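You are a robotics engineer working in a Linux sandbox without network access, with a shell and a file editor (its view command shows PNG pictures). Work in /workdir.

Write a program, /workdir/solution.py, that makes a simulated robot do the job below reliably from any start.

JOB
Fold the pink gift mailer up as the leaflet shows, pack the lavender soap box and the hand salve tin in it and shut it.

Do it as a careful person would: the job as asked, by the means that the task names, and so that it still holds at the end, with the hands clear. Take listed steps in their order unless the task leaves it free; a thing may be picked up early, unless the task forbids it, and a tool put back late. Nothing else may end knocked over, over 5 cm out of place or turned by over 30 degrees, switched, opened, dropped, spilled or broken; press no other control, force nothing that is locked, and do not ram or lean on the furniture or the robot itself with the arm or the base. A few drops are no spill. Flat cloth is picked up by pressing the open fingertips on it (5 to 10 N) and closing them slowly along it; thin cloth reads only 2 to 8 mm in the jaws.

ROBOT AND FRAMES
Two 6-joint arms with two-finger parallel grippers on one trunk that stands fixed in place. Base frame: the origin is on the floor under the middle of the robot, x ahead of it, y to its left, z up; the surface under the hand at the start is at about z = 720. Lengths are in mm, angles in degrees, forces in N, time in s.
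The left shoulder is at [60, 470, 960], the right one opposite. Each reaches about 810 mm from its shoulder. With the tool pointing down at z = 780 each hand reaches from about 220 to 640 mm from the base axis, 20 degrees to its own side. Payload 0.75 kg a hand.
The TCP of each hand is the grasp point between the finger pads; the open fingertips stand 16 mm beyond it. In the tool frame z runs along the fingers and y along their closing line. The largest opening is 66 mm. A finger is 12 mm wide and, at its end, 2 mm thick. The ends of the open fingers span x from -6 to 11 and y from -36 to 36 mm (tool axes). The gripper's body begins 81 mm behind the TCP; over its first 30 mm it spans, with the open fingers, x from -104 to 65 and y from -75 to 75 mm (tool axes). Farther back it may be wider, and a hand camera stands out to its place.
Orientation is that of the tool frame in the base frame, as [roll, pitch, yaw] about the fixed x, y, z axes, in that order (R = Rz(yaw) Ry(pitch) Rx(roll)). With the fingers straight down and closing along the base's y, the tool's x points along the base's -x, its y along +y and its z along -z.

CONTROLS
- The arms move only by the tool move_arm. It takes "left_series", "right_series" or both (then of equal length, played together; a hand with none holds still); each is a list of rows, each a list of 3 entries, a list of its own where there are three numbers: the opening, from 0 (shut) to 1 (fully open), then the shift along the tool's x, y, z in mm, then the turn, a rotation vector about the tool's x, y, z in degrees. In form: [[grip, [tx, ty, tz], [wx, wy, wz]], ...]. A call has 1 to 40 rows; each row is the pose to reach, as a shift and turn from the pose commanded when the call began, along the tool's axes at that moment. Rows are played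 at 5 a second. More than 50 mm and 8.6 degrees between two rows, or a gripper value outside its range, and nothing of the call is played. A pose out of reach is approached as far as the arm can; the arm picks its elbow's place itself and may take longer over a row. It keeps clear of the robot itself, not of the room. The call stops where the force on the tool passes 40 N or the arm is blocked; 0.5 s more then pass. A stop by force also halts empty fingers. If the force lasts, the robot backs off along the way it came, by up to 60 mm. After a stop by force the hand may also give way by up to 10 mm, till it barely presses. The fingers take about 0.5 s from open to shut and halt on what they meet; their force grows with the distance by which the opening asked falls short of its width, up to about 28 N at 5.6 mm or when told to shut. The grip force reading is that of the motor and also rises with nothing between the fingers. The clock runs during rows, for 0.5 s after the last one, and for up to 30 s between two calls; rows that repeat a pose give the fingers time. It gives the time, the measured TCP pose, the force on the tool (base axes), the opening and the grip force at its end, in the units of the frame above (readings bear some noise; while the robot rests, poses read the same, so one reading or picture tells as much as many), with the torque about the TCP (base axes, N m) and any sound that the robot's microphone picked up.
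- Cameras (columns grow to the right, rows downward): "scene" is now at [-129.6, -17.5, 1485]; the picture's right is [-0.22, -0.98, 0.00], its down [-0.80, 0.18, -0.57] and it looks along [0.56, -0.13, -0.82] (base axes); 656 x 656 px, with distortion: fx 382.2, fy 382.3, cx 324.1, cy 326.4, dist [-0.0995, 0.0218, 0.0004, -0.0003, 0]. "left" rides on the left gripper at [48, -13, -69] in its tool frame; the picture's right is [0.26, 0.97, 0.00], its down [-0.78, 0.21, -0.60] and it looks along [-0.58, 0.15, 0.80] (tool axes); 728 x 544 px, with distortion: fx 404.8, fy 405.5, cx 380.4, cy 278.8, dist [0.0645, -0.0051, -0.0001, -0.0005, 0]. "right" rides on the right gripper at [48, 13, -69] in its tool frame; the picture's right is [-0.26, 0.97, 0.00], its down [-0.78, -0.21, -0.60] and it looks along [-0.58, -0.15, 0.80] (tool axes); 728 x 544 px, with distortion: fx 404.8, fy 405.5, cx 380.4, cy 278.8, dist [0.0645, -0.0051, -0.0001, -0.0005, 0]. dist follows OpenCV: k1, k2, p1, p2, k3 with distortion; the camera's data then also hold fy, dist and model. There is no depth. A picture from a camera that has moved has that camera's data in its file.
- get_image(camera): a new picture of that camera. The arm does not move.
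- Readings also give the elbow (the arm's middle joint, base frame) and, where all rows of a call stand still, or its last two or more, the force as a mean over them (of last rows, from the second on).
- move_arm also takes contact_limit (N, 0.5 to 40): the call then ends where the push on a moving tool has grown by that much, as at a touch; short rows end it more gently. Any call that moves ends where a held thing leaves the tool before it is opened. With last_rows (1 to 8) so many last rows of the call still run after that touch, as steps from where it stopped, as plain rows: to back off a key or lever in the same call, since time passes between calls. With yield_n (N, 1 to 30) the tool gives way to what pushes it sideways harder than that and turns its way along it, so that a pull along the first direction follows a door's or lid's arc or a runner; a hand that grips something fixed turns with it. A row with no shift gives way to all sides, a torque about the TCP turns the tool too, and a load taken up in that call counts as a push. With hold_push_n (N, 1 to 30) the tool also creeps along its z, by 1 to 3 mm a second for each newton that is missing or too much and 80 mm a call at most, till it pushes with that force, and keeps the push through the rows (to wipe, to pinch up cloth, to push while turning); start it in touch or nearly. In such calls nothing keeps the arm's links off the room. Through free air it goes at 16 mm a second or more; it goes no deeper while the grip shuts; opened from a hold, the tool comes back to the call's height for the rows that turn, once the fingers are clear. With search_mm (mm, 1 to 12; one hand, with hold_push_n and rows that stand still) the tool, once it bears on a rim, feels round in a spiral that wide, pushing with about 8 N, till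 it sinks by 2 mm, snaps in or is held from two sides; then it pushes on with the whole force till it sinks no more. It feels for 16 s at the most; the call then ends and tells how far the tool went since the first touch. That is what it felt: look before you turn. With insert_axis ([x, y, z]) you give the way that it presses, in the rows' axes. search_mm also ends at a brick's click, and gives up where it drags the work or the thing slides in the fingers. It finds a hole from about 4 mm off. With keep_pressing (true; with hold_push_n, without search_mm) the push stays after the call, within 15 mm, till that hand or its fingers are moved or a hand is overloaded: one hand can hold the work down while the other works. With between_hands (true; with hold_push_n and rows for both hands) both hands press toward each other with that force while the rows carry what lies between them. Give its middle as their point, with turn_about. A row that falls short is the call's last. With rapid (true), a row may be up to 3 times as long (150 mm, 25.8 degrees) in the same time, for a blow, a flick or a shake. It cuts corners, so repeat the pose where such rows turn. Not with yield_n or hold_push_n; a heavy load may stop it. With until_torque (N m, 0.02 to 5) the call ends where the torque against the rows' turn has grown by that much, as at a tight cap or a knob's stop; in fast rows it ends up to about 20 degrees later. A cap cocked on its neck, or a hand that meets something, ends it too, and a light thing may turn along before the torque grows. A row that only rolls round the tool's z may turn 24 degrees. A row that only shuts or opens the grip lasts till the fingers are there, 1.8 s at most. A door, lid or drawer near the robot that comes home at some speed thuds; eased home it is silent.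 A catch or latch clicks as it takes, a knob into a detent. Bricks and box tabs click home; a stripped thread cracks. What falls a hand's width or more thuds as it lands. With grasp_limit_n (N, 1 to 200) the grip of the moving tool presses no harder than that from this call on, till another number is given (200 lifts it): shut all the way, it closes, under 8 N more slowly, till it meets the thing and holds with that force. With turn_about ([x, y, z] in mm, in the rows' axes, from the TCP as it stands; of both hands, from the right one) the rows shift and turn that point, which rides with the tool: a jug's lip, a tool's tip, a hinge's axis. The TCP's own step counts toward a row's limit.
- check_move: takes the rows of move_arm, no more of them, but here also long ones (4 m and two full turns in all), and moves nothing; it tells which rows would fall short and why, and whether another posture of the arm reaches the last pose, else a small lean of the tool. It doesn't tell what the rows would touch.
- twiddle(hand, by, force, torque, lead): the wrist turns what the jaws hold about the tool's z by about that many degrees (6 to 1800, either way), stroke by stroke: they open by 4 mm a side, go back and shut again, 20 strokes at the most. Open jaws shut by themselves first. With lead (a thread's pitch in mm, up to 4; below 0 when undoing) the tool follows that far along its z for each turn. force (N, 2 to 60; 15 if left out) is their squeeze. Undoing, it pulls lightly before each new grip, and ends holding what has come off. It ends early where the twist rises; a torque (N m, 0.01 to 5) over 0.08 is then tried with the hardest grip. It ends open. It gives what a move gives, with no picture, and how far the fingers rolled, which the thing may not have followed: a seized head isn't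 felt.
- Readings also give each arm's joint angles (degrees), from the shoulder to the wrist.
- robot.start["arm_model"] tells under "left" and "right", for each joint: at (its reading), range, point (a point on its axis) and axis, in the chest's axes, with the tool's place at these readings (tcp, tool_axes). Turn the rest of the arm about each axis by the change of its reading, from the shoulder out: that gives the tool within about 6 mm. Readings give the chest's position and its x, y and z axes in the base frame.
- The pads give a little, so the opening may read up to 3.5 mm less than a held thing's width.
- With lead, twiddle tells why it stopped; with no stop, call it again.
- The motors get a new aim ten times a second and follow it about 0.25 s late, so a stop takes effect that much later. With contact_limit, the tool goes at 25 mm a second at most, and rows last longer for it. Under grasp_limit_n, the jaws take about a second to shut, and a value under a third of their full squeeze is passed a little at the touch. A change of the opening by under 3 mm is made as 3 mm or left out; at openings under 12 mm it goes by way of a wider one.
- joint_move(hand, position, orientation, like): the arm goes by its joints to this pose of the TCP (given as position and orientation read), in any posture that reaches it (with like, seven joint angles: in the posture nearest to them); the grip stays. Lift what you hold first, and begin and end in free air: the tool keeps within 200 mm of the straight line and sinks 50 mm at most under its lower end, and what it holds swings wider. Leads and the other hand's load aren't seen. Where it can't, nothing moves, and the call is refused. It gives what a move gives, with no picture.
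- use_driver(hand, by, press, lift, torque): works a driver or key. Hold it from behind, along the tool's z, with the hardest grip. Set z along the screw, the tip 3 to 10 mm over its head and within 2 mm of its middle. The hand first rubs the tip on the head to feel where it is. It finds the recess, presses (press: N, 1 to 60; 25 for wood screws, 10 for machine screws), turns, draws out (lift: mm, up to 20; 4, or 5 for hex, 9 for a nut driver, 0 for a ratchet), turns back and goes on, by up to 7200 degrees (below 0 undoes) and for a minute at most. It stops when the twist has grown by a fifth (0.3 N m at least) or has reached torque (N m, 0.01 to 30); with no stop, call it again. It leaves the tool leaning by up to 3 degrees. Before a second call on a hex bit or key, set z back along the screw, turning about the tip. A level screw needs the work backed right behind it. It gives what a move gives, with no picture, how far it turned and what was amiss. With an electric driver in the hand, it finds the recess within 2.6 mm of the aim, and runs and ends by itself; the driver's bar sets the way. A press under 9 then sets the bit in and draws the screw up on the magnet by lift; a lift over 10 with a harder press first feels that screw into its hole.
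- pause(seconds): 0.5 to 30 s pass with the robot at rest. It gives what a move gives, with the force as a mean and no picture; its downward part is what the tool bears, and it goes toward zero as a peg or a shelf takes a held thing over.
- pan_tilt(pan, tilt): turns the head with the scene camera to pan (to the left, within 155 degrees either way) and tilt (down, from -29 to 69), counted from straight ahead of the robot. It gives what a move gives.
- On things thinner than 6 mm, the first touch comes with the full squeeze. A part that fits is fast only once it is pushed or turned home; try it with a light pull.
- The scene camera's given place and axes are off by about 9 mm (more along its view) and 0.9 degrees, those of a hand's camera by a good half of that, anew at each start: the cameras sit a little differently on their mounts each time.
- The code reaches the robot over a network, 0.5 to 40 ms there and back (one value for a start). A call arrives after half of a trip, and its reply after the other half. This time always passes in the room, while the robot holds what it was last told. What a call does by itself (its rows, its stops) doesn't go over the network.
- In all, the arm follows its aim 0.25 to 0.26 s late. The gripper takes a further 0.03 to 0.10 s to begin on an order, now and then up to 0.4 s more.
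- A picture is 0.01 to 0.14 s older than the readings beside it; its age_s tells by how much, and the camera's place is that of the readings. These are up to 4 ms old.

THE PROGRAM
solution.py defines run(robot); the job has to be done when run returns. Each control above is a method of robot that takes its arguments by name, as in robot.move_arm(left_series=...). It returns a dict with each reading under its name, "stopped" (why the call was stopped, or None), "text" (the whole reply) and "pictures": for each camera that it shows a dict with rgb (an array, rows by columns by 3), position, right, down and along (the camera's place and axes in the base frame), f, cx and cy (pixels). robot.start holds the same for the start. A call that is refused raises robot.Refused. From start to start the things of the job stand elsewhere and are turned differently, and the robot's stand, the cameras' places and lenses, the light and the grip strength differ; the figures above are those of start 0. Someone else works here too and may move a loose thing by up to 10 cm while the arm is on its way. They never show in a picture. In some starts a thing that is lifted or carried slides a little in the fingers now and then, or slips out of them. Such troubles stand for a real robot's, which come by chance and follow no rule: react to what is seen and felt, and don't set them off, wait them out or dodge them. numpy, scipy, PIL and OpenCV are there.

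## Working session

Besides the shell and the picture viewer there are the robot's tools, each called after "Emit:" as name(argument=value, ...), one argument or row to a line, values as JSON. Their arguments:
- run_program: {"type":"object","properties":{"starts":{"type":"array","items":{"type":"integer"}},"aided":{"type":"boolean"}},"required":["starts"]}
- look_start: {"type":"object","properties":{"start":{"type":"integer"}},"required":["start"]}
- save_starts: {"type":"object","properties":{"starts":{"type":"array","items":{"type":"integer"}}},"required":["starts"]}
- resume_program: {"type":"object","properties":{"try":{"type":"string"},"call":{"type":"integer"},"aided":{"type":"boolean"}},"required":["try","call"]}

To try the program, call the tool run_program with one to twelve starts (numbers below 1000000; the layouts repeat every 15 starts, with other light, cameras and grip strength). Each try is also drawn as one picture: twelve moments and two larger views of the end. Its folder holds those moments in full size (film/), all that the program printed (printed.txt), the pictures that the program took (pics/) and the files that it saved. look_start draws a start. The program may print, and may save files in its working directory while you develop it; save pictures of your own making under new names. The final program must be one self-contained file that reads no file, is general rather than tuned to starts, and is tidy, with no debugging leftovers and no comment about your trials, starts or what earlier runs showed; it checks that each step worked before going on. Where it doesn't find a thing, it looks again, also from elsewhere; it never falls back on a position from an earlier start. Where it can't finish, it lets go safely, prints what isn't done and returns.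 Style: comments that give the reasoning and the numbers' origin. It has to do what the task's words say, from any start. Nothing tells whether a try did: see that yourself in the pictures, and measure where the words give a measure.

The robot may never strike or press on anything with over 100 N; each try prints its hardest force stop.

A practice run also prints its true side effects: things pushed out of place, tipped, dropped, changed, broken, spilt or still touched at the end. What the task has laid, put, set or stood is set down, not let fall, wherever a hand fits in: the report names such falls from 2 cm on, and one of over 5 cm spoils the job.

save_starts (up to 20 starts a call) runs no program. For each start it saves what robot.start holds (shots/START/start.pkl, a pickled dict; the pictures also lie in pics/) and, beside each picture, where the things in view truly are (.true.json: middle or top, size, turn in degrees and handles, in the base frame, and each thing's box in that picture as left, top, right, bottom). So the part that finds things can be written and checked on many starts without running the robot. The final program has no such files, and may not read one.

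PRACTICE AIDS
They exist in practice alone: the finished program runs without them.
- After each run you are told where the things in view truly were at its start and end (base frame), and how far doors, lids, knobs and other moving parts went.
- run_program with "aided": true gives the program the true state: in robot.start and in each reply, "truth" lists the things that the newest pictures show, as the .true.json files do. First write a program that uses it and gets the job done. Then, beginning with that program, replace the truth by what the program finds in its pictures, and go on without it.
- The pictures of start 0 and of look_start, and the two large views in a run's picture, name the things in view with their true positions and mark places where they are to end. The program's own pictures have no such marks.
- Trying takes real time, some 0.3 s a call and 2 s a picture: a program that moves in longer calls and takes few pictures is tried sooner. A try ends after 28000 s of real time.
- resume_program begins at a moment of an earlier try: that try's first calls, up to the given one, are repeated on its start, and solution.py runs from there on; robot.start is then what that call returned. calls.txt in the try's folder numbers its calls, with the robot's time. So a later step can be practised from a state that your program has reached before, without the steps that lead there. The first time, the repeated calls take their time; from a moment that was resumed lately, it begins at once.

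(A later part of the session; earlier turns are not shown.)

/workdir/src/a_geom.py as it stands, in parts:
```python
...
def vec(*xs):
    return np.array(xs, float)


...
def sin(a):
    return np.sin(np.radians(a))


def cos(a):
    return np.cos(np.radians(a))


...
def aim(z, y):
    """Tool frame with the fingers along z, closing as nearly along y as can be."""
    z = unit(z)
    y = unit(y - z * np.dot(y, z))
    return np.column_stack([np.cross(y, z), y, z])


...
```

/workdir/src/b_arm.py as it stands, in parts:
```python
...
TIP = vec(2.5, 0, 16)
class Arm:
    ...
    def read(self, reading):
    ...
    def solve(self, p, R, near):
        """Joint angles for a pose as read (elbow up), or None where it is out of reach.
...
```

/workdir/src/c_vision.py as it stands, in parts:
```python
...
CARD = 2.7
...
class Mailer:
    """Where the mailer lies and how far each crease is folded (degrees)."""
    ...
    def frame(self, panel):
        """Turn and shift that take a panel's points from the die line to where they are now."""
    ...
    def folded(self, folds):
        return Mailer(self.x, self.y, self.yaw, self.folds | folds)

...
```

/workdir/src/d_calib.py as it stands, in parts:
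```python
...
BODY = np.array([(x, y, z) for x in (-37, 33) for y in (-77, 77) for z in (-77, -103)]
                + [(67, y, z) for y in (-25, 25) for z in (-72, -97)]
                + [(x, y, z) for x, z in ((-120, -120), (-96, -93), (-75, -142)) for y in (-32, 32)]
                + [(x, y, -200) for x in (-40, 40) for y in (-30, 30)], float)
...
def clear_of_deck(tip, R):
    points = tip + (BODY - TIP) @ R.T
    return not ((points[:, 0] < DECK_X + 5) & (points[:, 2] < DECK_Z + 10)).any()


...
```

```bash
cd /workdir && cat src/d_calib.py src/e_job.py src/f_fold.py
```

```text
# ---------------------------------------------------------------- calibration

# How large each of an arm's errors is likely to be (degrees and mm), in the order of Arm.errors.
ERROR_SIZES = vec(1, 1, 1, 2.5, 1.5, 1.5, 4, 4, 3, 0.3, 0.3, 3.5, 3.5, 3.5, 0.35, 0.35, 0.35)
# Hand attitudes from which the blank is viewed: lean toward the other arm, lean toward the robot,
# roll. They spread over the attitudes that the job uses, so that every joint's error shows.
SURVEY = [(20, 20, 0), (10, 25, -55), (45, 15, -30), (50, -10, 30), (40, 25, 70), (20, -10, 130), (-5, 0, 90),
          (0, 5, 30)]
# Corners of the gripper's rail, cameras and wrist, in the tool frame.
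BODY = np.array([(x, y, z) for x in (-37, 33) for y in (-77, 77) for z in (-77, -103)]
                + [(67, y, z) for y in (-25, 25) for z in (-72, -97)]
                + [(x, y, z) for x, z in ((-120, -120), (-96, -93), (-75, -142)) for y in (-32, 32)]
                + [(x, y, -200) for x in (-40, 40) for y in (-30, 30)], float)
# The deck that carries the arms ends at x = 160 and z = 822; the robot keeps 13 mm more away from it.
DECK_X, DECK_Z = 180.0, 840.0


def attitude(arm, inward, back, roll):
    return rot(-arm.side * inward * X) @ rot(back * Y) @ rot(-arm.side * roll * Z) @ DOWN


def clear_of_deck(tip, R):
    points = tip + (BODY - TIP) @ R.T
    return not ((points[:, 0] < DECK_X + 5) & (points[:, 2] < DECK_Z + 10)).any()


def viewpoint(arm, target, R, distance):
    """Fingertip place from which the hand's camera sees target in its picture's free upper middle."""
    ray = R @ arm.mount[1] @ unit([0, -0.15, 1])
    return target - distance * ray - R @ (arm.mount[0] - TIP)


def fit_errors(arms, shots, mailer):
    """Fits the arms' errors and the blank's place to shots: (arm, joints, camera pose in the mailer's frame)."""
    def unpack(x):
        return dict(zip(arms, x[3:].reshape(-1, 17))), Mailer(*x[:3])

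    def misses(x):
        errors, m = unpack(x)
        out = []
        for arm, q, (C, R) in shots:
            tip, (c, A) = arm.pose(q, errors[arm])[0], arm.camera(q, errors[arm])
            turn = m.R @ R @ A.T
            # The miss is taken at the fingertips, where it matters; a picture is good to 0.3 mm and 0.08 degrees.
            out += [(m.at(*C) + turn @ (tip - c) - tip) / 0.3, rotvec(turn) / 0.08]
        return np.concatenate(out + [e / ERROR_SIZES for e in errors.values()])

    start = np.concatenate([[mailer.x, mailer.y, mailer.yaw]] + [arm.errors for arm in arms])
    fit = least_squares(misses, start, loss="soft_l1", f_scale=3.0, x_scale="jac", max_nfev=30)
    errors, mailer = unpack(fit.x)
    for arm in arms:
        q = arm.joints(*arm.goal, arm.q)
        arm.errors = errors[arm]
        arm.goal = arm.pose(q)
    return mailer, 0.3 * np.linalg.norm(fit.fun[:6 * len(shots)].reshape(-1, 6)[:, :3], axis=1)


class Job(Hands):
    def look(self, arm):
        return View(self.robot.get_image(camera=arm.name)["pictures"][arm.name], arm.camera())

    def scene(self):
        return View(self.robot.get_image(camera="scene")["pictures"]["scene"])

    def home(self, arm):
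        return vec(330, 300 * arm.side, 930), DOWN, 1.0

    def calibrate(self):
        for arm in self.arms:
            self.set_joints(arm, arm.q)
        self.both([self.home(self.left)], [self.home(self.right)])
        self.mailer = find_blank(self.scene())
        shots = []
        for arm in self.arms:
            for angles in SURVEY:
                R = attitude(arm, *angles)
                for distance in (230, 260, 290):
                    tip = viewpoint(arm, self.mailer.at(0, 20), R, distance)
                    if tip[2] > 790 and clear_of_deck(tip, R) and arm.joints(tip, R, arm.q) is not None:
                        break
                else:
                    print("no view", angles)
                    continue
                self.go(arm, (tip, R))
                view = self.look(arm)
                good = locate_camera(view, self.mailer)
                if good > 100:
                    m = self.mailer
                    shots.append((arm, arm.q, (m.R.T @ (view.pose[0] - m.at(0, 0)), m.R.T @ view.pose[1])))
                else:
                    print("bad view", angles, good)
            self.go(arm, self.home(arm))
        self.mailer, misses = fit_errors(self.arms, shots, self.mailer)
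        print("calibrated", misses.round(1), self.left.errors.round(1), self.right.errors.round(1))


class Folder(Job):
    def tool(self, toward_wrist, closing, camera):
        """Tool frame from directions in the mailer's frame; the camera comes on the side given."""
        m = self.mailer
        R = aim(-m.way(*toward_wrist), m.way(*closing))
        return R if R[:, 0] @ m.way(*camera) > 0 else R @ rot(180 * Z)

    def reach(self, arm, tip, R, grip, off):
        """Rows that swing the hand to tip + off, then go straight on to tip."""
        rows = self.swing(arm, tip + off, R, grip)
        return rows + [(p, A, grip, np.zeros(3)) for p, A in between(rows[-1], (tip, R), rows_for(rows[-1], (tip, R), 25, 7))]

    def press(self, arm, u, v, R, grip=0.0, force=16.0, above=60):
        """Hold the mailer down with the fingertips at (u, v)."""
        spot = self.mailer.at(u, v, CARD + sink(R, grip))
        self.play({arm: self.reach(arm, spot + 6 * Z, R, grip, above * Z)})
        self.go(arm, (spot,), (None, None, None, -force * Z), step=3)

    def let_go(self, arm, *stops):
        self.go(arm, (None, None, None, 0), (arm.goal[0] + 10 * Z,), *stops)

    def drag(self, x, y, yaw):
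        """Slide the mailer to this place under the fingertips of both hands."""
        m = self.mailer
        spots = {arm: (-130 * arm.side, 0) for arm in self.arms}
        tools = {arm: attitude(arm, 25, np.interp(m.at(*spots[arm])[0], (220, 330), (30, 5)), 0) for arm in self.arms}
        def tip(arm, m, lift=0.0):
            return m.at(*spots[arm], CARD + sink(tools[arm], 0) + lift)
        self.play({arm: self.reach(arm, tip(arm, m, 6), tools[arm], 0.0, vec(0, 50 * arm.side, 80)) for arm in self.arms})
        self.both(*[[(tip(arm, m),), (None, None, None, -7 * Z)] for arm in self.arms], step=3)
        landed = {arm: m.R.T @ (arm.pose()[0] - m.at(0, 0)) for arm in self.arms}
        spots = {arm: landed[arm][:2] for arm in self.arms}
        for _ in range(2):
            n = int(max(np.hypot(x - m.x, y - m.y) / 6, abs(yaw - m.yaw) / 3)) + 1
            steps = [Mailer(m.x + (x - m.x) * k / n, m.y + (y - m.y) * k / n, m.yaw + (yaw - m.yaw) * k / n)
                     for k in range(n + 1)]
            self.play({arm: [(tip(arm, b), tools[arm], 0.0, -7 * Z + 2.5 * unit(tip(arm, b) - tip(arm, a)))
                             for a, b in zip(steps, steps[1:])] for arm in self.arms})
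            left, right = (arm.pose()[0] for arm in self.arms)
            d, e = right - left, landed[self.right] - landed[self.left]
            turned = np.degrees(np.arctan2(d[1], d[0]) - np.arctan2(e[1], e[0]))
            m = Mailer(*(left + right - rot(turned * Z) @ sum(landed.values()))[:2] / 2, turned, m.folds)
            print("drag", m.x, m.y, m.yaw, self.left.force, self.right.force)
            if np.hypot(x - m.x, y - m.y) < 3 and abs(yaw - m.yaw) < 1.5:
                break
        self.mailer = m
        self.both(*[[(tip(arm, m), None, None, 0), (tip(arm, m, 10),), (tip(arm, m, 80) + 50 * arm.side * Y,)]
                    for arm in self.arms])

    def pry(self, arm, edge, out, radius, top, lean=15.0, camera=(0, 1, 0), force=6.0):
        """Lift a flat panel by its cut edge, at edge (u, v), turning it about a crease radius behind that."""
        m = self.mailer
        o = vec(*out, 0)
        R = self.tool(o * sin(lean) + Z * cos(lean), o, camera)
        o = m.way(*o)
        # From the middle of the tips to the inner corner of the outer finger, and down to its lowest corner.
        nail = np.sign(R[:, 1] @ o) * R[:, 1] * OPENING / 2 - 2 * sin(lean) * Z
        foot = m.at(*edge) - nail
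        self.play({arm: self.reach(arm, foot + 5 * o + 8 * Z, R, 1.0, 50 * Z + 20 * o)})
        self.go(arm, (foot + 4 * o + 0.5 * Z,), step=3)
        self.go(arm, (foot, None, None, -0.7 * force * o), step=3)
        self.go(arm, (foot, None, None, -force * o))
        T(self, "at edge", arm)
        def arc(a, more=0.0, f=force):
            ray = o * cos(a) + Z * sin(a)
            return foot - radius * o + (radius + more) * ray, None, None, -f * ray
        self.go(arm, *[arc(a * 55 / radius) for a in (0.5, 1, 1.5, 2, 3, 4, 5, 7, 10)], step=3)
        T(self, "lifted", arm)
        self.go(arm, *[arc(a) for a in np.linspace(12, top, 8)], step=5)
        T(self, "top", arm)
        self.go(arm, arc(top, 1, 0), arc(top, 15, 0), step=8)

    def raise_back(self):
        m, arm, other = self.mailer, self.right, self.left
        s = 1
        self.press(other, -20, 40, self.tool((-0.6, -0.1, 0.8), (0, 1, 0), (-1, 0, -1)))
        self.pry(arm, (144.9, 86), (1, 0), 55.15, 62)
        T(self, "pried", arm, other, pic=True, expect={"right back ear": 24})
        self.let_go(other, (other.goal[0] + m.way(-0.5, 0, 1) * 90,))
        self.press(other, -190, 0, self.tool((-0.5, 0, 0.85), (0, 1, 0), (-1, 0, -1)), 1.0, 20)
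        self.update()
        m = self.mailer
        def grasp(wall, ear, under=0.0, back=0.0):
            R, t = m.folded({"back": wall, "right back ear": ear}).frame("right back ear")
            d = vec(cos(30), sin(30), 0)
            return t + R @ (vec(112, 90, CARD / 2 + under) + back * d), aim(-R @ d, R @ Z)
        R = grasp(12, 50)[1]
        lower = -np.sign(R[2, 1]) * R[:, 1] * 0.5 * OPENING / 2
        low = m.at(112, 90, 5)
        start = low + 50 * m.way(cos(30), sin(30), 0) - lower
        self.go(arm, (arm.goal[0] + vec(0, -120, 120),))
        self.set_joints(arm, arm.joints(start + vec(-30, -90, 140), R, -1))
        self.play({arm: self.reach(arm, start, R, 0.5, 50 * Z)})
        T(self, "before", arm, pic=True)
        self.go(arm, (low - lower,), step=8)
        T(self, "under", arm, pic=True)
        self.go(arm, (*grasp(4, 50, 8)[:1], None, 0.3), (*grasp(12, 50), 0.0), (None, None, 0.0), step=4)
        T(self, "pinched", arm, pic=True, expect={"right back ear": 50, "back": 12})
        ear = lambda a: np.interp(a, (12, 100), (50, 0))
        for walls in ((20, 30), (40, 50, 60), (70, 80, 90), (100, 110, 120, 127)):
            self.go(arm, *[grasp(a, ear(a)) for a in walls], step=6)
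            T(self, f"rolled {walls[-1]}", arm, other, pic=True, expect={"back": walls[-1], "right back ear": ear(walls[-1])})
        self.go(arm, *[grasp(a, 10) for a in (110, 100, 90, 80, 70, 64)], step=10)
        self.go(arm, (None, None, 0.5), grasp(64, 10, 0, 60))
        T(self, "released", arm, other, pic=True, expect={"back": 62})

    def update(self):
        self.scene()
        if self.robot.truth:
            self.mailer = true_mailer(self)


def sink(R, grip):
    """How far the lowest corner of the fingers' ends lies below their middle."""
    return 6 * abs(R[2, 0]) + (grip * OPENING / 2 + 2) * abs(R[2, 1])
```

```bash
cd /workdir && cat dev/build.py dev/harness.py dev/geo.py dev/dry.py dev/lib.py dev/e9.py dev/mont.py; ls start0/pics; ls runs | tail -5
```

```text
import sys,glob,pickle
exp=sys.argv[1]; res=None
if len(sys.argv)>2:
    res=open(glob.glob(f'/workdir/runs/{sys.argv[2]}*/state_{sys.argv[3]}.pk')[0],'rb').read(); print('resume',glob.glob(f'/workdir/runs/{sys.argv[2]}*/state_{sys.argv[3]}.pk')[0],'call',pickle.loads(res)[0])
s=''.join(open(f).read() for f in sorted(glob.glob('/workdir/src/[a-y]_*.py')))+f'RESUME={res!r}\n'+open('/workdir/dev/geo.py').read()+open('/workdir/dev/harness.py').read()+open(f'/workdir/dev/{exp}.py').read()
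compile(s,'solution.py','exec'); open('/workdir/solution.py','w').write(s)
import pickle, time, sys
np.set_printoptions(precision=1, suppress=True, linewidth=220)
class Spy:
    def __init__(s, robot, n=0):
        s.r=robot; s.start=robot.start; s.Refused=robot.Refused; s.n=n; s.truth={}; s.job=None
    def __getattr__(s, name):
        f=getattr(s.r,name)
        def call(**kw):
            r=f(**kw); s.n+=1
            for t in r.get('truth') or []: s.truth[t['name'].replace('pink gift mailer ','')]=dict(t,n=s.n)
            if name=='move_arm':
                for l in r['text'].split('\n'):
                    if not l.startswith(('time','left_','right_','chest','head','left joints','right joints')): print('   MSG',s.n,l[:200])
            if name=='get_image' and s.job is not None:
                c=kw['camera']; j=s.job; arm=getattr(j,c) if c!='scene' else None
                pickle.dump(dict(pic=r['pictures'][c],cam=c,pose=arm.camera() if arm else getattr(j,'scene_pose',None),truth=r.get('truth'),hands=[(*a.pose(),a.width) for a in j.arms],mailer=(lambda m:(m.x,m.y,m.yaw,dict(m.folds)))(j.mailer) if getattr(j,'mailer',None) else None),open(f'p{s.n:03d}_{c}.pkl','wb'))
                cv2.imwrite(f'p{s.n:03d}_{c}.png',r['pictures'][c]['rgb'][...,::-1])
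            return r
        return call
def dump(o):
    if isinstance(o,Mailer): return ('M',o.x,o.y,o.yaw,o.folds)
    return o
def mark(j,name):
    st={k:dump(v) for k,v in j.__dict__.items() if k not in('robot','arms','left','right','reply')}
    pickle.dump((j.robot.n,st,[a.__dict__ for a in j.arms]),open(f'state_{name}.pk','wb')); print('MARK',name,'call',j.robot.n,'t',j.reply.get('time'))
def begin(robot):
    if not RESUME:
        j=Folder(Spy(robot))
    else:
        n,st,arms=pickle.loads(RESUME); j=Folder.__new__(Folder); j.robot=Spy(robot,n); j.arms=(Arm.__new__(Arm),Arm.__new__(Arm)); j.left,j.right=j.arms
        for a,d in zip(j.arms,arms): a.push=np.zeros(3); a.__dict__.update(d); a.log=[]
        for k,v in st.items(): setattr(j,k,Mailer(*v[1:]) if isinstance(v,tuple) and len(v) and isinstance(v[0],str) and v[0]=='M' else v)
        j.reply=robot.start
    j.robot.job=j
    return j
SHORT={'front wall':'F','back wall':'B','lid':'lid','tuck flap':'tuck','right front ear':'rfe','right back ear':'rbe','left front ear':'lfe','left back ear':'lbe','right outer wall':'rO','right wall top':'rT','right inner wall':'rI','left outer wall':'lO','left wall top':'lT','left inner wall':'lI','right lid wing':'rW','left lid wing':'lW'}
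def mine(k): return k.replace(' wall top',' top').replace(' wall','').replace(' flap','').replace('lid wing','wing')
def true_mailer(j):
    """the truth, carried into the calibrated frame"""
    t=j.robot.truth; P=[];Q=[]; old=getattr(j,'tfolds',{}); j.tfolds=old=old|{mine(k):t[k]['now'] for k in SHORT if k in t}
    if 'pink gift mailer' not in t: return j.mailer
    n=t['pink gift mailer']['n']; m0=Mailer(0,0,0,old)
    for k in SHORT:
        if k in t and t[k]['n']==n and mine(k) in('front','back','right outer','left outer'):
            P.append(m0.on(mine(k),*PANELS[mine(k)][1],1.35)[:2]); Q.append(t[k]['pivot'][:2])
    b=t['pink gift mailer']; P=np.array(P+[(0,0)]); Q=np.array(Q+[b['centre'][:2]])
    f=least_squares(lambda x:np.r_[(P@rot(x[2]*Z)[:2,:2].T+x[:2]-Q).ravel(),x[2]-b['yaw']],[*b['centre'][:2],b['yaw']]).x
    if not hasattr(j,'toff'): j.toff=vec(j.mailer.x,j.mailer.y,j.mailer.yaw)-f
    return Mailer(*(f+j.toff),old)
SHOTS=[]; DRY=False
def T(j,tag='',*arms,pic=False,expect=None):
    t=j.robot.truth; b=t.get('pink gift mailer'); n=j.robot.n; M=j.mailer
    m=true_mailer(j) if b else (M.folded(expect) if expect else M)
    s=f"[{n}] {tag}: "+' '.join(f"{v}={t[k]['now']:.0f}{'' if t[k]['n']==n else '?'}" for k,v in SHORT.items() if k in t and abs(t[k]['now'])>1.5)
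    if b: s+=f" | off {(M.R.T@(m.at(0,0)-M.at(0,0)))[:2]} {m.yaw-M.yaw:.1f}"+(f" tilt {b['tilt']} z {b['centre'][2]}" if b['tilt'] or b['centre'][2]>722 else '')
    H=[(*a.pose(),a.width) for a in j.arms]
    for a in arms:
        i=j.arms.index(a)
        if DRY: s+=f" | {a.name[0]} q {a.q.round().astype(int)} "+' '.join(clash(m,*H[i],1.0,H[1-i])); continue
        s+=f" | {a.name[0]} miss {(M.R.T@(a.pose()[0]-a.goal[0])).round()} F {(M.R.T@a.force).round()} w {a.width:.0f} ".replace('. ',' ').replace('.]',']')+' '.join(clash(m,*H[i],1.0,H[1-i]))
    print(' '.join(s.split()))
    if pic:
        im=np.vstack([draw(m,H,e,330,.8) for e in ((0.01,-1,.05),(1,.3,.7))]); cv2.putText(im,f'{n} {tag}',(3,15),0,.5,(0,0,0)); SHOTS.append(im)
        S=SHOTS[-10:]; S=S+[S[0]*0]*(-len(S)%5 if len(S)>5 else 0); cv2.imwrite('views.png',np.vstack([np.hstack(S[i:i+5]) for i in range(0,len(S),5)]))
from scipy.spatial import ConvexHull
def _box(x,y,z): return np.array([(a,b,c) for a in x for b in y for c in z],float)
def pieces(width):
    """convex pieces of the gripper, tool frame relative to TIP"""
    out={}
    for s in (1,-1):
        h=width/2
        out['f+' if s>0 else 'f-']=np.array([(x,s*(h+y),z) for x,y,z in [(-3,0,16),(9,0,16),(-3,2,16),(9,2,16),(-27,4,-50),(30,4,-50),(-27,30,-50),(30,30,-50),(-27,4,-78),(30,4,-78),(-27,36,-78),(30,36,-78)]],float)
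    out['rail']=_box((-37,32),(-75,75),(-78,-102)); out['d405']=np.array([(x,y,z) for y in(-30,30) for x,z in((-118,-120),(-95,-94),(-65,-115),(-75,-140),(-20,-125),(-20,-140))],float)
    out['cube']=_box((40,66),(-25,25),(-74,-97)); out['wrist']=_box((-30,35),(-35,35),(-102,-215))
    return {k:v-TIP for k,v in out.items()}
_H={}
def hulls(width):
    k=round(width)
    if k not in _H: _H[k]={n:(P,ConvexHull(P).equations,ConvexHull(P).simplices) for n,P in pieces(k).items()}
    return _H[k]
def _grid(o):
    o=np.float32(o); P=[(u,v) for u in np.arange(o[:,0].min(),o[:,0].max(),4) for v in np.arange(o[:,1].min(),o[:,1].max(),4) if cv2.pointPolygonTest(o,(float(u),float(v)),False)>=0]
    P+=[a+(b-a)*t for a,b in zip(o,np.roll(o,-1,0)) for t in np.arange(0,1,2/np.linalg.norm(b-a))]
    return np.column_stack([np.array(P),np.full(len(P),CARD/2)])
GRID={n:_grid(p[3]) for n,p in PANELS.items()}
def clash(m,tip,R,width,margin=0,other=None):
    out=[]
    for n,G in GRID.items():
        A,t=m.frame(n); P=(G@A.T+t-tip)@R
        for k,(V,E,_) in hulls(width).items():
            d=(P@E[:,:3].T+E[:,3]).max(1).min()-CARD/2
            if d<margin: out.append(f'{k}/{n}:{d:.0f}')
    for k,(V,E,_) in hulls(width).items():
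        W=V@R.T+tip
        if W[:,2].min()-TABLE<margin: out.append(f'{k}/table:{W[:,2].min()-TABLE:.0f}')
        if other:
            S=np.concatenate([W+(np.roll(W,i,0)-W)*t for i in range(1,len(W)//2+1) for t in(0,.25,.5,.75)])
            for k2,(V2,E2,_) in hulls(other[2]).items():
                d=(((S-other[0])@other[1])@E2[:,:3].T+E2[:,3]).max(1).min()
                if d<20: out.append(f'{k}/OTHER {k2}:{d:.0f}')
    return out
def draw(m,hands,eye=(0.5,-1,0.6),size=420,scale=1.05):
    e=m.R@unit(eye); r=unit(np.cross(Z,e)); u=np.cross(e,r); c=m.at(0,0,70); im=np.full((size,size,3),235,np.uint8); zb=np.full((size,size),-1e9); yy,xx=np.mgrid[:size,:size]
    def poly(P,col,edge):
        Q=np.column_stack([size/2+scale*(P-c)@r,size/2-scale*(P-c)@u,(P-c)@e]); n=np.cross(Q[1]-Q[0],Q[-1]-Q[0])
        if abs(n[2])<1e-6: return
        k=np.zeros((size,size),np.uint8); cv2.fillPoly(k,[np.int32(Q[:,:2].round())],1)
        if edge: cv2.polylines(k,[np.int32(Q[:,:2].round())],True,2)
        z=np.clip(Q[0,2]-(n[0]*(xx-Q[0,0])+n[1]*(yy-Q[0,1]))/n[2],Q[:,2].min(),Q[:,2].max()); ok=(k>0)&(z>zb-.5); zb[ok]=z[ok]
        sh=.55+.45*abs(unit(np.cross(P[1]-P[0],P[-1]-P[0]))@unit([.3,.5,1])); im[ok]=np.array(col)*sh; im[ok&(k==2)]=(60,40,90)
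    for n,p in PANELS.items(): poly(np.array([m.on(n,*q,CARD/2) for q in p[3]]),(200,170,255),True)
    for (tip,R,w),col in zip(hands,((200,140,90),(110,170,110))):
        for V,E,S in hulls(w).values():
            for s in S: poly(V[s]@R.T+tip,col,False)
    return im
"""Kinematic dry run of solution.py (resume builds only): checks reach and row limits."""
import runpy,pickle,os,sys,numpy as np
from scipy.spatial.transform import Rotation
g=runpy.run_path('/workdir/solution.py'); os.makedirs('/tmp/dry',exist_ok=True); os.chdir('/tmp/dry')
G=g['run'].__globals__; G['DRY']=True
for k in ('BAND','BAND_LOADED','SAG','GIVE'): G[k]=G[k]*0
g=G
st=pickle.load(open('/workdir/shots/12/start.pkl','rb'))
class Fake:
    class Refused(Exception): pass
    def __init__(s):
        n,_,arms=pickle.loads(g['RESUME']); s.arms={}; s.t=0
        for d in arms:
            a=g['Arm'].__new__(g['Arm']); a.__dict__.update(d); s.arms[a.name]=a
        s.start=s.reply()
    def reply(s):
        r=dict(stopped=None,text='time',pictures=st['pictures'],time=s.t,truth=[])
        for n,a in s.arms.items():
            p,R=a.nominal(a.q); r[n+'_position']=p; r[n+'_orientation']=Rotation.from_matrix(R).as_euler('xyz',degrees=True)
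            r[n+'_joint angles']=np.insert(a.q,2,0); r[n+'_gripper_width']=round(66*a.grip,1); r[n+'_wrist_force']=[0,0,0]; r[n+'_finger_force']=0; r[n+'_wrist_torque']=[0,0,0]
        return r
    def move_arm(s,**kw):
        for n,a in s.arms.items():
            if n+'_series' not in kw: continue
            p0,R0=a.command; last=(p0,R0)
            for grip,t,w in kw[n+'_series']:
                p,R=p0+R0@np.array(t),R0@g['rot'](w)
                assert g['rows_for'](last,(p,R),50,8.6)==1,'row too long'
                q=a.solve(p,R,a.q); last=(p,R)
                if np.abs(q-a.q).max()>25: print('  DRY big joint step',n,(q-a.q).round(),q.round())
                a.way=np.clip(a.way+(q-a.q)/.125,-1,1); a.q=q+g['SAG']*a.torques(q,np.zeros(3))[0]; a.grip=grip
                tip,A=a.pose()
                if not g['clear_of_deck'](tip,A): print('  DRY deck',n,tip.round())
                low=(tip+(g['BODY']-g['TIP'])@A.T)[:,2].min()
                if low<724: print('  DRY body low',n,tip.round(),low.round())
            a.command=last; k=len(kw[n+'_series'])
        s.t+=.5+.2*k
        return s.reply()
    def get_image(s,camera): return s.reply()
    def pause(s,seconds): return s.reply()
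    def pan_tilt(s,**kw): return s.reply()
    def joint_move(s,hand,position,orientation,like=None):
        a=s.arms[hand]; a.command=(np.array(position),Rotation.from_euler('xyz',orientation,degrees=True).as_matrix()); a.q=a.solve(*a.command,a.q if like is None else np.delete(like,2)); return s.reply()
if '-q' in sys.argv: g['run'].__globals__['T']=lambda *a:None
f=Fake()
try: g['run'](f)
except G['Failed'] as e:
    import traceback; print('FAILED',e,[(x.name,x.lineno) for x in traceback.extract_tb(e.__traceback__)][1:-2]); tb=e.__traceback__
    while tb.tb_next: tb=tb.tb_next
    l=tb.tb_frame.f_locals
    if 'near' in l and 'tip' in l: a=l.get('arm',l['self']); print('near',l['near'],'solve',a.solve(l['tip']-l['R']@G['TIP'],l['R'],l['near'] if l['near'] is not None else 1))
    sys.exit()
if 1: print('dry ok, time',round(f.t))
import glob,pickle,sys,time
exec(''.join(open(f).read() for f in sorted(glob.glob('/workdir/src/[a-y]_*.py'))))
np.set_printoptions(precision=1,suppress=True,linewidth=200)
exec(open('/workdir/dev/geo.py').read())
_st=pickle.load(open('/workdir/shots/12/start.pkl','rb'))
class _R: start=_st
j=Folder(_R); L,R=j.arms; j.mailer=m=Mailer(370,20,-90)
def Q(arm,tip,A,near=1):
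    q=arm.solve(tip-A@TIP,A,near); return None if q is None else q.round().astype(int)
def run(robot):
    j=begin(robot); 
    j.drag(295,25,-90); T(j,'dragged',*j.arms); j.update(); mark(j,'sq'); j.raise_back(); mark(j,'b1')
import sys
from PIL import Image, ImageDraw
def mont(files,cols=2,scale=1.0,out='/workdir/pics/m.png',rot=False,crop=None):
    ims=[Image.open(f).convert('RGB') for f in files]
    if crop: ims=[i.crop(crop) for i in ims]
    ims=[i.rotate(180) if rot else i for i in ims]
    ims=[i.resize((int(i.width*scale),int(i.height*scale)),Image.LANCZOS) for i in ims]
    w=max(i.width for i in ims);h=max(i.height for i in ims)
    W=Image.new('RGB',(cols*w,((len(ims)+cols-1)//cols)*h))
    for k,(i,f) in enumerate(zip(ims,files)):
        ImageDraw.Draw(i).text((3,3),f.split('/')[-1],fill=(255,255,0)); W.paste(i,((k%cols)*w,(k//cols)*h))
    W.save(out)
if __name__=='__main__':
    a=sys.argv[1:]; rot='-r' in a; a=[x for x in a if x!='-r']
    mont(a[2:],int(a[0]),float(a[1]),rot=rot)
000_left.json
000_left.png
000_right.json
000_right.png
000_scene.json
000_scene.png
016_start12
017_start12
018_start12
019_start12
020_start5
```

View /workdir/start0/pics/000_scene.png

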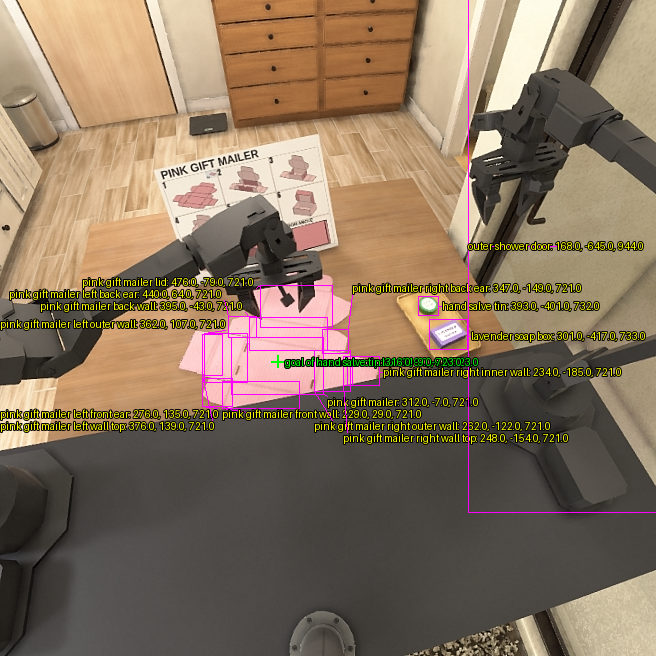

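```bash
cd /workdir && sed -i 's/(100, 110, 120, 127))/(100, 110, 118))/' src/f_fold.py && python3 dev/build.py e9 020 cal && python3 dev/dry.py -q; ls pics | head -50
```

```text
resume /workdir/runs/020_start5/state_cal.pk call 33
drag 295.0000000000001 24.999999999999915 -90.0 [0. 0. 0.] [0. 0. 0.]
MARK sq call 38 t 8.200000000000001
a.png
all.png
m.pngTraceback (most recent call last):
  File "/workdir/dev/dry.py", line 46, in <module>
    try: g['run'](f)
         ~~~~~~~~^^^
  File "/workdir/solution.py", line 847, in run
    j.drag(295,25,-90); T(j,'dragged',*j.arms); j.update(); mark(j,'sq'); j.raise_back(); mark(j,'b1')
                                                                          ~~~~~~~~~~~~^^
  File "/workdir/solution.py", line 689, in raise_back
    T(self, "pried", arm, other, pic=True, expect={"right back ear": 24})
    ~^^^^^^^^^^^^^^^^^^^^^^^^^^^^^^^^^^^^^^^^^^^^^^^^^^^^^^^^^^^^^^^^^^^^
TypeError: <lambda>() got an unexpected keyword argument 'pic'
```

Emit:
resume_program(
  try="runs/020_start5",
  call=33,
  aided=true,
)

```text
start 5: the program ran to its end; ended at 107 s after 29 calls; force stops 0; side effects: gift mailer left inner is still touched; picture: runs/021_start5/film.png
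truly, at the start (base frame, mm): pink gift mailer middle [302.0, -43.0, 721.0], turned -125.0 degrees; lavender soap box middle [311.0, -372.0, 733.0], turned -88.0 degrees; pink gift mailer inside top [306.0, -45.0, 723.0], turned -125.0 degrees; hand salve tin middle [404.0, -375.0, 732.0], turned -92.0 degrees; pink gift mailer left outer wall middle [374.0, 59.0, 721.0], turned to -0.0 degrees (shut 90.0, open 0.0); pink gift mailer back wall middle [376.0, -95.0, 721.0], turned to -0.0 degrees (shut 90.0, open 0.0); pink gift mailer left back ear middle [442.0, 1.0, 721.0], turned to 0.0 degrees (shut 90.0, open 0.0); pink gift mailer left wall top middle [394.0, 88.0, 721.0], turned to 0.0 degrees (shut 90.0, open 0.0); pink gift mailer front wall middle [229.0, 9.0, 721.0], turned to 0.0 degrees (shut 90.0, open 0.0); pink gift mailer left front ear middle [296.0, 103.0, 721.0], turned to -0.0 degrees (shut 90.0, open 0.0); pink gift mailer left inner wall middle [414.0, 116.0, 721.0], turned to 0.0 degrees (shut 90.0, open 0.0); pink gift mailer left lid wing middle [510.0, -61.0, 721.0], turned to 0.0 degrees (shut 90.0, open 0.0); pink gift mailer lid middle [449.0, -146.0, 721.0], turned to -0.0 degrees (shut 90.0, open 0.0); pink gift mailer right outer wall middle [230.0, -145.0, 721.0], turned to -0.0 degrees (shut 90.0, open 0.0); pink gift mailer right back ear middle [308.0, -189.0, 721.0], turned to 0.0 degrees (shut 90.0, open 0.0); outer shower door middle [168.0, -645.0, 944.0], slid to 0.0 (shut 0.0, open 580.0)
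truly, at the end (base frame, mm): pink gift mailer middle [300.0, 14.0, 722.0], turned -96.0 degrees; lavender soap box middle [311.0, -372.0, 733.0], turned -88.0 degrees; pink gift mailer inside top [304.0, 13.0, 723.0], turned -96.0 degrees; hand salve tin middle [404.0, -375.0, 732.0], turned -92.0 degrees; pink gift mailer left inner wall middle [321.0, 207.0, 721.0], turned to 0.3 degrees (shut 90.0, open 0.0); pink gift mailer left wall top middle [317.0, 173.0, 721.0], turned to -0.3 degrees (shut 90.0, open 0.0); pink gift mailer right back ear middle [361.0, -109.0, 749.0], turned to 11.3 degrees (shut 90.0, open 0.0); pink gift mailer left outer wall middle [313.0, 138.0, 722.0], turned to -0.0 degrees (shut 90.0, open 0.0); pink gift mailer right lid wing middle [421.0, -105.0, 818.0], turned to 0.0 degrees (shut 90.0, open 0.0); pink gift mailer right wall top middle [284.0, -145.0, 722.0], turned to 0.4 degrees (shut 90.0, open 0.0); pink gift mailer right inner wall middle [280.0, -179.0, 722.0], turned to 0.3 degrees (shut 90.0, open 0.0); pink gift mailer left back ear middle [390.0, 121.0, 745.0], turned to -1.4 degrees (shut 90.0, open 0.0); pink gift mailer right outer wall middle [287.0, -111.0, 722.0], turned to 0.3 degrees (shut 90.0, open 0.0); pink gift mailer left front ear middle [224.0, 139.0, 722.0], turned to 1.4 degrees (shut 90.0, open 0.0); pink gift mailer left lid wing middle [443.0, 105.0, 818.0], turned to 0.0 degrees (shut 90.0, open 0.0); pink gift mailer back wall middle [378.0, 5.0, 747.0], turned to 52.9 degrees (shut 90.0, open 0.0)
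truly, parts that move: pink gift mailer left outer wall turns from 90 (shut) to 0 (open) degrees: -0 at the start, -0 to 2.8 on the way, -0 at the end; pink gift mailer back wall turns from 90 (shut) to 0 (open) degrees: -0 at the start, -0 to 117.8 on the way, 52.9 at the end; pink gift mailer left back ear turns from 90 (shut) to 0 (open) degrees: 0 at the start, -1.4 to 0.4 on the way, -1.4 at the end; pink gift mailer left wall top turns from 90 (shut) to 0 (open) degrees: 0 at the start, -0.3 to 1 on the way, -0.3 at the end; pink gift mailer front wall turns from 90 (shut) to 0 (open) degrees: 0 at the start, 0 to 0 on the way, 0 at the end; pink gift mailer left front ear turns from 90 (shut) to 0 (open) degrees: -0 at the start, -0 to 2.6 on the way, 1.4 at the end; pink gift mailer left inner wall turns from 90 (shut) to 0 (open) degrees: 0 at the start, 0 to 0.7 on the way, 0.3 at the end; pink gift mailer left lid wing turns from 90 (shut) to 0 (open) degrees: 0 at the start, 0 to 0 on the way, 0 at the end
drag 297.44608201559515 23.963875138163296 -90.1658480445494 [ 4.1 -3.5  4.8] [-5.4 -3.9  8.2]
[37] dragged: | off [9.3 3.5] -5.5 | l miss [ 1 -2 1] F [ 2 2 -2] w 0 | r miss [ 1 -1 -2] F [-2 3 -2] w 0
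MARK sq call 38 t 54.6
[44] at edge: | off [0.6 0.5] -0.1 | r miss [-1 0 0] F [12 -3 5] w 66 f+/right back ear:-2 f+/table:0
[45] lifted: rbe=7 | off [0.5 0.7] -0.1 | r miss [-0 0 -2] F [10 2 -2] w 66 f+/right back ear:-2
[46] top: rbe=60 | off [0.5 0.7] -0.1 | r miss [ 2 0 -1] F [ 6 -1 6] w 66 f+/right back ear:-2
[47] pried: rbe=27 | off [0.5 0.7] -0.1 | r miss [ 2 -1 0] F [-4 2 -1] w 66 | l miss [0 0 1] F [-3 -3 19] w 0 f+/floor:1 f-/floor:0
[54] before: rbe=27 | off [-0. -0.2] -0.2 | r miss [ 0 -1 0] F [ 2 -1 2] w 33
[55] under: rbe=33 | off [-0. -0.2] -0.2 | r miss [ 1 0 -1] F [ 3 -3 2] w 33 f-/right back ear:-3
[56] pinched: B=4 rbe=46 | off [-0.3 0.5] -0.1 tilt 3 z 729.0 | r miss [-4 2 3] F [-5 4 -2] w 3 f-/right back ear:-5
[57] rolled 30: B=22 rbe=37 lO=2 | off [-0.3 -0. ] -0.1 tilt 3 z 729.0 | r miss [-5 4 6] F [-7 5 -2] w 3 f-/right back ear:-5 | l miss [-1 0 1] F [-1 -8 29] w 66 f+/left inner:-2 f-/left inner:-2
[58] rolled 60: B=56 rbe=20 lfe=3 lO=3 | off [ 0.1 -0.7] -0.7 tilt 3 z 726.0 | r miss [-5 2 6] F [-5 3 1] w 2 f-/right back ear:-6 | l miss [-1 0 1] F [-1 -6 29] w 66 f+/left inner:-2 f-/left inner:-3
[59] rolled 90: B=89 rbe=5 lfe=2 lO=2 | off [ 0.2 -1. ] -0.7 tilt 2 z 725.0 | r miss [-5 -0 5] F [-4 2 2] w 2 f+/right back ear:-1 f-/right back ear:0 | l miss [-1 0 1] F [-3 -6 28] w 66 f+/left inner:-1 f-/left inner:-2
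[60] rolled 118: B=118 lO=2 | off [ 0.2 -1. ] -0.7 tilt 2 z 724.0 | r miss [-5 -1 5] F [-5 1 1] w 2 f+/right back ear:-3 | l miss [-0 0 0] F [-1 -5 29] w 66 f+/left inner:-1 f-/left inner:-2
[62] released: B=53 rbe=11 | off [ 0.7 -1.9] -0.8 | r miss [ 1 -0 -2] F [-0 2 -2] w 33 | l miss [-0 0 0] F [-3 -6 29] w 66 f-/left inner:1
MARK b1 call 62 t 106.8
```

View /workdir/runs/021_start5/film.png

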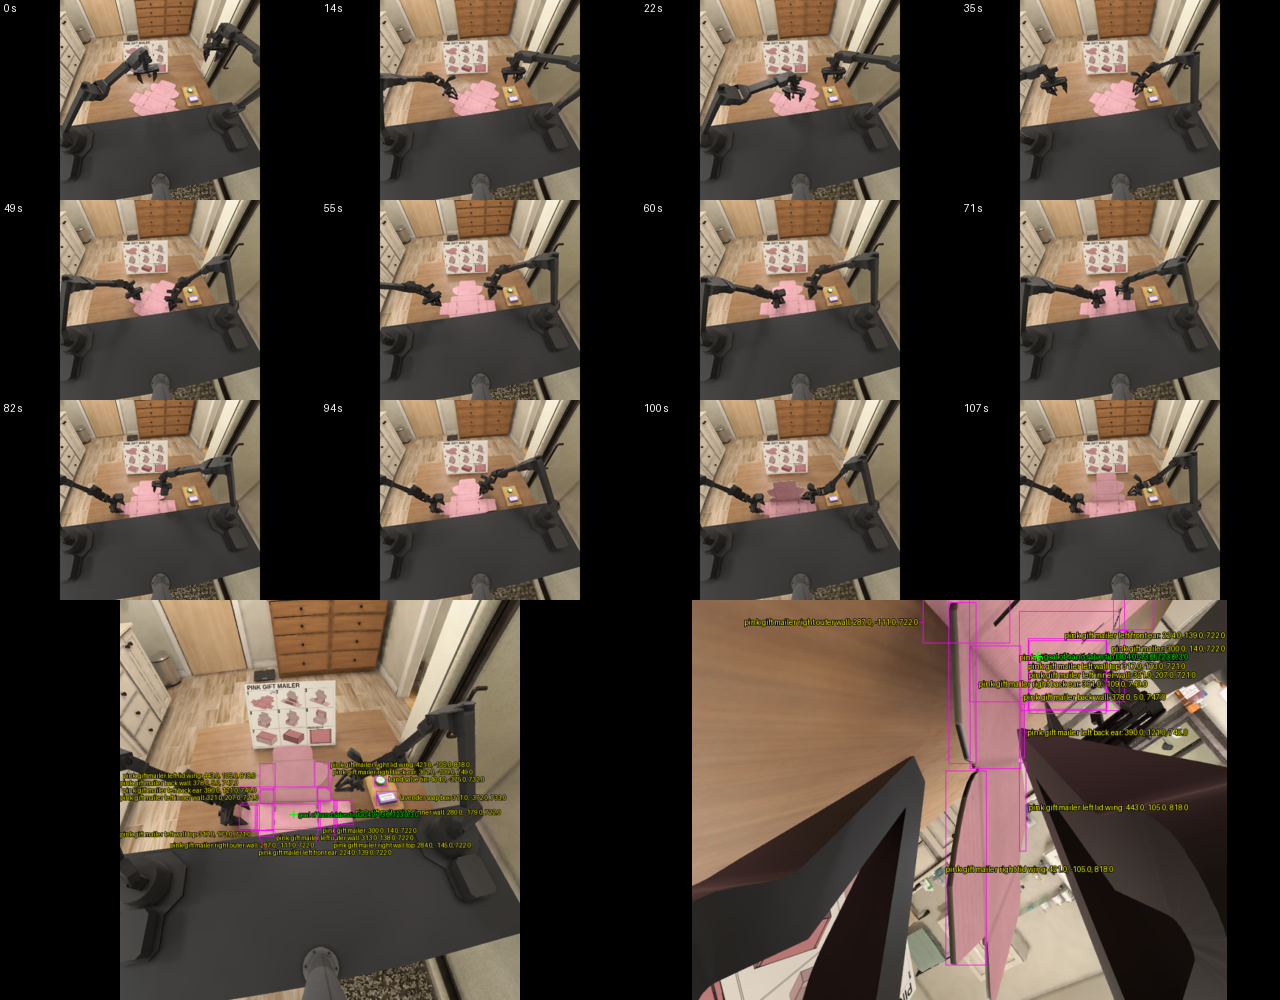

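```bash
cd /workdir && ls runs/021_start5 runs/021_start5/film; ls pics; python3 - <<'E'
import json
d=json.load(open('shots/0/pics/000_scene.true.json'))
for t in (d if isinstance(d,list) else d.get('things',d)): 
    print(t)
E
```

```text
runs/021_start5:
calls.txt
film
film.png
p038_scene.pkl
p038_scene.png
p051_scene.pkl
p051_scene.png
pics
printed.txt
solution.py
state_b1.pk
state_sq.pk
views.png

runs/021_start5/film:
00_0s.png
01_14s.png
02_22s.png
03_35s.png
04_49s.png
05_55s.png
06_60s.png
07_71s.png
08_82s.png
09_94s.png
10_100s.png
11_107s.png
a.png
all.png
m.png
{'name': 'pink gift mailer', 'centre': [312.0, -7.0, 721.0], 'size': [186.0, 118.0, 3.0], 'yaw': -114.0, 'tilt': 0, 'foot_top_z': [720.0, 723.0], 'box': [231, 337, 323, 394]}
{'name': 'lavender soap box', 'centre': [301.0, -417.0, 733.0], 'size': [75.0, 50.0, 19.0], 'yaw': -76.0, 'tilt': 0, 'foot_top_z': [724.0, 743.0], 'box': [429, 319, 467, 349]}
{'name': 'pink gift mailer inside', 'top': [316.0, -9.0, 723.0], 'size': [142.0, 91.0], 'yaw': -114.0}
{'name': 'hand salve tin', 'centre': [393.0, -401.0, 732.0], 'size': [49.0, 49.0, 17.0], 'yaw': -80.0, 'tilt': 0, 'foot_top_z': [724.0, 741.0], 'box': [418, 296, 438, 315]}
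{'name': 'pink gift mailer front wall', 'centre': [229.0, 29.0, 721.0], 'moves': 'turns', 'axis': [0.4, 0.92, 0.0], 'pivot': [258.0, 16.0, 721.0], 'now': 0.0, 'shut_open': [90.0, 0.0], 'box': [222, 381, 299, 408]}
{'name': 'pink gift mailer right outer wall', 'centre': [262.0, -122.0, 721.0], 'moves': 'turns', 'axis': [-0.92, 0.4, 0.0], 'pivot': [275.0, -93.0, 721.0], 'now': -0.0, 'shut_open': [90.0, 0.0], 'box': [314, 350, 350, 391]}
{'name': 'pink gift mailer back wall', 'centre': [395.0, -43.0, 721.0], 'moves': 'turns', 'axis': [-0.4, -0.92, 0.0], 'pivot': [366.0, -31.0, 721.0], 'now': -0.0, 'shut_open': [90.0, 0.0], 'box': [249, 317, 327, 350]}
{'name': 'pink gift mailer right wall top', 'centre': [248.0, -154.0, 721.0], 'moves': 'turns', 'axis': [-0.92, 0.4, 0.0], 'pivot': [249.0, -151.0, 721.0], 'now': 0.0, 'shut_open': [90.0, 0.0], 'box': [343, 356, 352, 385]}
{'name': 'pink gift mailer right back ear', 'centre': [347.0, -149.0, 721.0], 'handles': [[335.0, -167.0, 721.0]], 'moves': 'turns', 'axis': [-0.92, 0.4, 0.0], 'pivot': [360.0, -126.0, 721.0], 'now': 0.0, 'shut_open': [90.0, 0.0], 'box': [322, 329, 348, 353]}
{'name': 'pink gift mailer left outer wall', 'centre': [362.0, 107.0, 721.0], 'moves': 'turns', 'axis': [0.92, -0.4, 0.0], 'pivot': [349.0, 78.0, 721.0], 'now': -0.0, 'shut_open': [90.0, 0.0], 'box': [204, 333, 247, 382]}
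{'name': 'pink gift mailer right inner wall', 'centre': [234.0, -185.0, 721.0], 'handles': [[225.0, -207.0, 721.0]], 'moves': 'turns', 'axis': [-0.92, 0.4, 0.0], 'pivot': [247.0, -157.0, 721.0], 'now': 0.0, 'shut_open': [90.0, 0.0], 'box': [347, 356, 379, 385]}
{'name': 'outer shower door', 'centre': [168.0, -645.0, 944.0], 'handles': [[415.0, -602.0, 1050.0]], 'moves': 'slides', 'axis': [-1.0, 0.0, 0.0], 'now': 0.0, 'shut_open': [0.0, 580.0], 'box': [468, -18, 668, 512]}
{'name': 'pink gift mailer left front ear', 'centre': [276.0, 135.0, 721.0], 'handles': [[288.0, 152.0, 721.0]], 'moves': 'turns', 'axis': [0.92, -0.4, 0.0], 'pivot': [264.0, 112.0, 721.0], 'now': -0.0, 'shut_open': [90.0, 0.0], 'box': [202, 378, 232, 406]}
{'name': 'pink gift mailer left back ear', 'centre': [440.0, 64.0, 721.0], 'handles': [[445.0, 84.0, 721.0]], 'moves': 'turns', 'axis': [0.92, -0.4, 0.0], 'pivot': [431.0, 39.0, 721.0], 'now': 0.0, 'shut_open': [90.0, 0.0], 'box': [228, 316, 256, 337]}
{'name': 'pink gift mailer left wall top', 'centre': [376.0, 139.0, 721.0], 'moves': 'turns', 'axis': [0.92, -0.4, 0.0], 'pivot': [374.0, 136.0, 721.0], 'now': 0.0, 'shut_open': [90.0, 0.0], 'box': [202, 334, 222, 375]}
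{'name': 'pink gift mailer lid', 'centre': [476.0, -79.0, 721.0], 'moves': 'turns', 'axis': [-0.4, -0.92, 0.0], 'pivot': [424.0, -56.0, 721.0], 'now': -0.0, 'shut_open': [90.0, 0.0], 'box': [260, 285, 332, 327]}
```

```bash
cd /workdir && sed -i "s/T'\]=lambda \*a:None/T']=lambda *a,**k:None/" dev/dry.py && cat > /tmp/a.py <<'E'
exec(open('/workdir/dev/lib.py').read())
def grasp(m,wall,ear,az,flip):
    A,t=m.folded({"back":wall,"right back ear":ear}).frame("right back ear")
    d=vec(cos(az),sin(az),0)
    return t+A@vec(112,90,CARD/2), aim(-A@d,A@Z*flip)
for az in (30,15,0):
  for flip in (1,-1):
    for br in (1,-1):
        print('az',az,'flip',flip,'br',br)
        near=br; s=''
        for x,wall,ear in [(295,12,50),(295,50,30),(295,90,5),(370,90,5),(370,120,-10),(370,140,-25),(370,160,-40),(370,177,-50)]:
            M=Mailer(x,25,-90); tip,A=grasp(M,wall,ear,az,flip)
            q=R.solve(tip-A@TIP,A,near); near=q
            low=(tip+(BODY-TIP)@A.T)[:,2].min()-720
            s+=f' {q[3:].round().astype(int)}{low:.0f}'+('' if clear_of_deck(tip,A) else 'D')
        print(' '.join(s.split()))
E
python3 /tmp/a.py
```

```text
az 30 flip 1 br 1
[ 51 58 -14]38 [ 97 37 -92]35 [ 120 49 -161]20 [ 105 48 -147]20 [112 46 174]17 [111 37 153]19 [127 23 121]34 [178 21 64]21
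az 30 flip 1 br -1
[-129 -58 166]38 [-83 -37 88]35 [-60 -49 19]20 [-75 -48 33]20 [-68 -46 -6]17 [-69 -37 -27]19 [-53 -23 -59]34 [ -2 -21 -116]21
az 30 flip -1 br 1
[ 52 57 166]40 [98 37 86]31 [120 50 18]-6 [105 48 32]-6 [111 46 -7]-3 [110 37 -27]15 [125 23 -58]34 [ 176 21 -115]24
az 30 flip -1 br -1
[-128 -57 -14]40 [-82 -37 -94]31 [ -60 -50 -162]-6 [ -75 -48 -148]-6 [-69 -46 173]-3 [-70 -37 153]15 [-55 -23 122]34 [ -4 -21 65]24
az 15 flip 1 br 1
[ 65 38 -26]48 [ 132 46 -124]17 [ 125 69 -171]-7 [ 114 64 -159]-7 [106 63 174]-8 [ 95 54 162]3 [ 91 36 150]27 [108 20 125]35
az 15 flip 1 br -1
[-115 -38 154]48 [-48 -46 56]17 [-55 -69 9]-7 [-66 -64 21]-7 [-74 -63 -6]-8 [-85 -54 -18]3 [-89 -36 -30]27 [-72 -20 -55]35
az 15 flip -1 br 1
[ 66 37 153]48 [133 47 55]3 [125 69 9]-51 [114 65 20]-51 [106 63 -6]-44 [ 95 54 -18]-2 [ 90 37 -29]26 [106 20 -53]36
az 15 flip -1 br -1
[-114 -37 -27]48 [ -47 -47 -125]3 [ -55 -69 -171]-51 [ -66 -65 -160]-51 [-74 -63 174]-44 [-85 -54 162]-2 [-90 -37 151]26 [-74 -20 127]36
az 0 flip 1 br 1
[102 23 -58]39 [ 154 64 -140]-4 [ 126 87 -175]-32 [ 120 81 -165]-32 [102 79 175]-30 [ 86 70 168]-15 [ 74 54 163]16 [ 71 35 158]40
az 0 flip 1 br -1
[-78 -23 122]39 [-26 -64 40]-4 [-54 -87 5]-32 [-60 -81 15]-32 [-78 -79 -5]-30 [-94 -70 -12]-15 [-106 -54 -17]16 [-109 -35 -22]40
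az 0 flip -1 br 1
[104 23 120]38 [155 65 39]-36 [126 87 4]-90 [120 81 15]-90 [101 79 -4]-80 [ 86 70 -11]-29 [ 73 54 -16]13 [ 70 36 -21]40
az 0 flip -1 br -1
[-76 -23 -60]38 [ -25 -65 -141]-36 [ -54 -87 -176]-90 [ -60 -81 -165]-90 [-79 -79 176]-80 [-94 -70 169]-29 [-107 -54 164]13 [-110 -36 159]40
```

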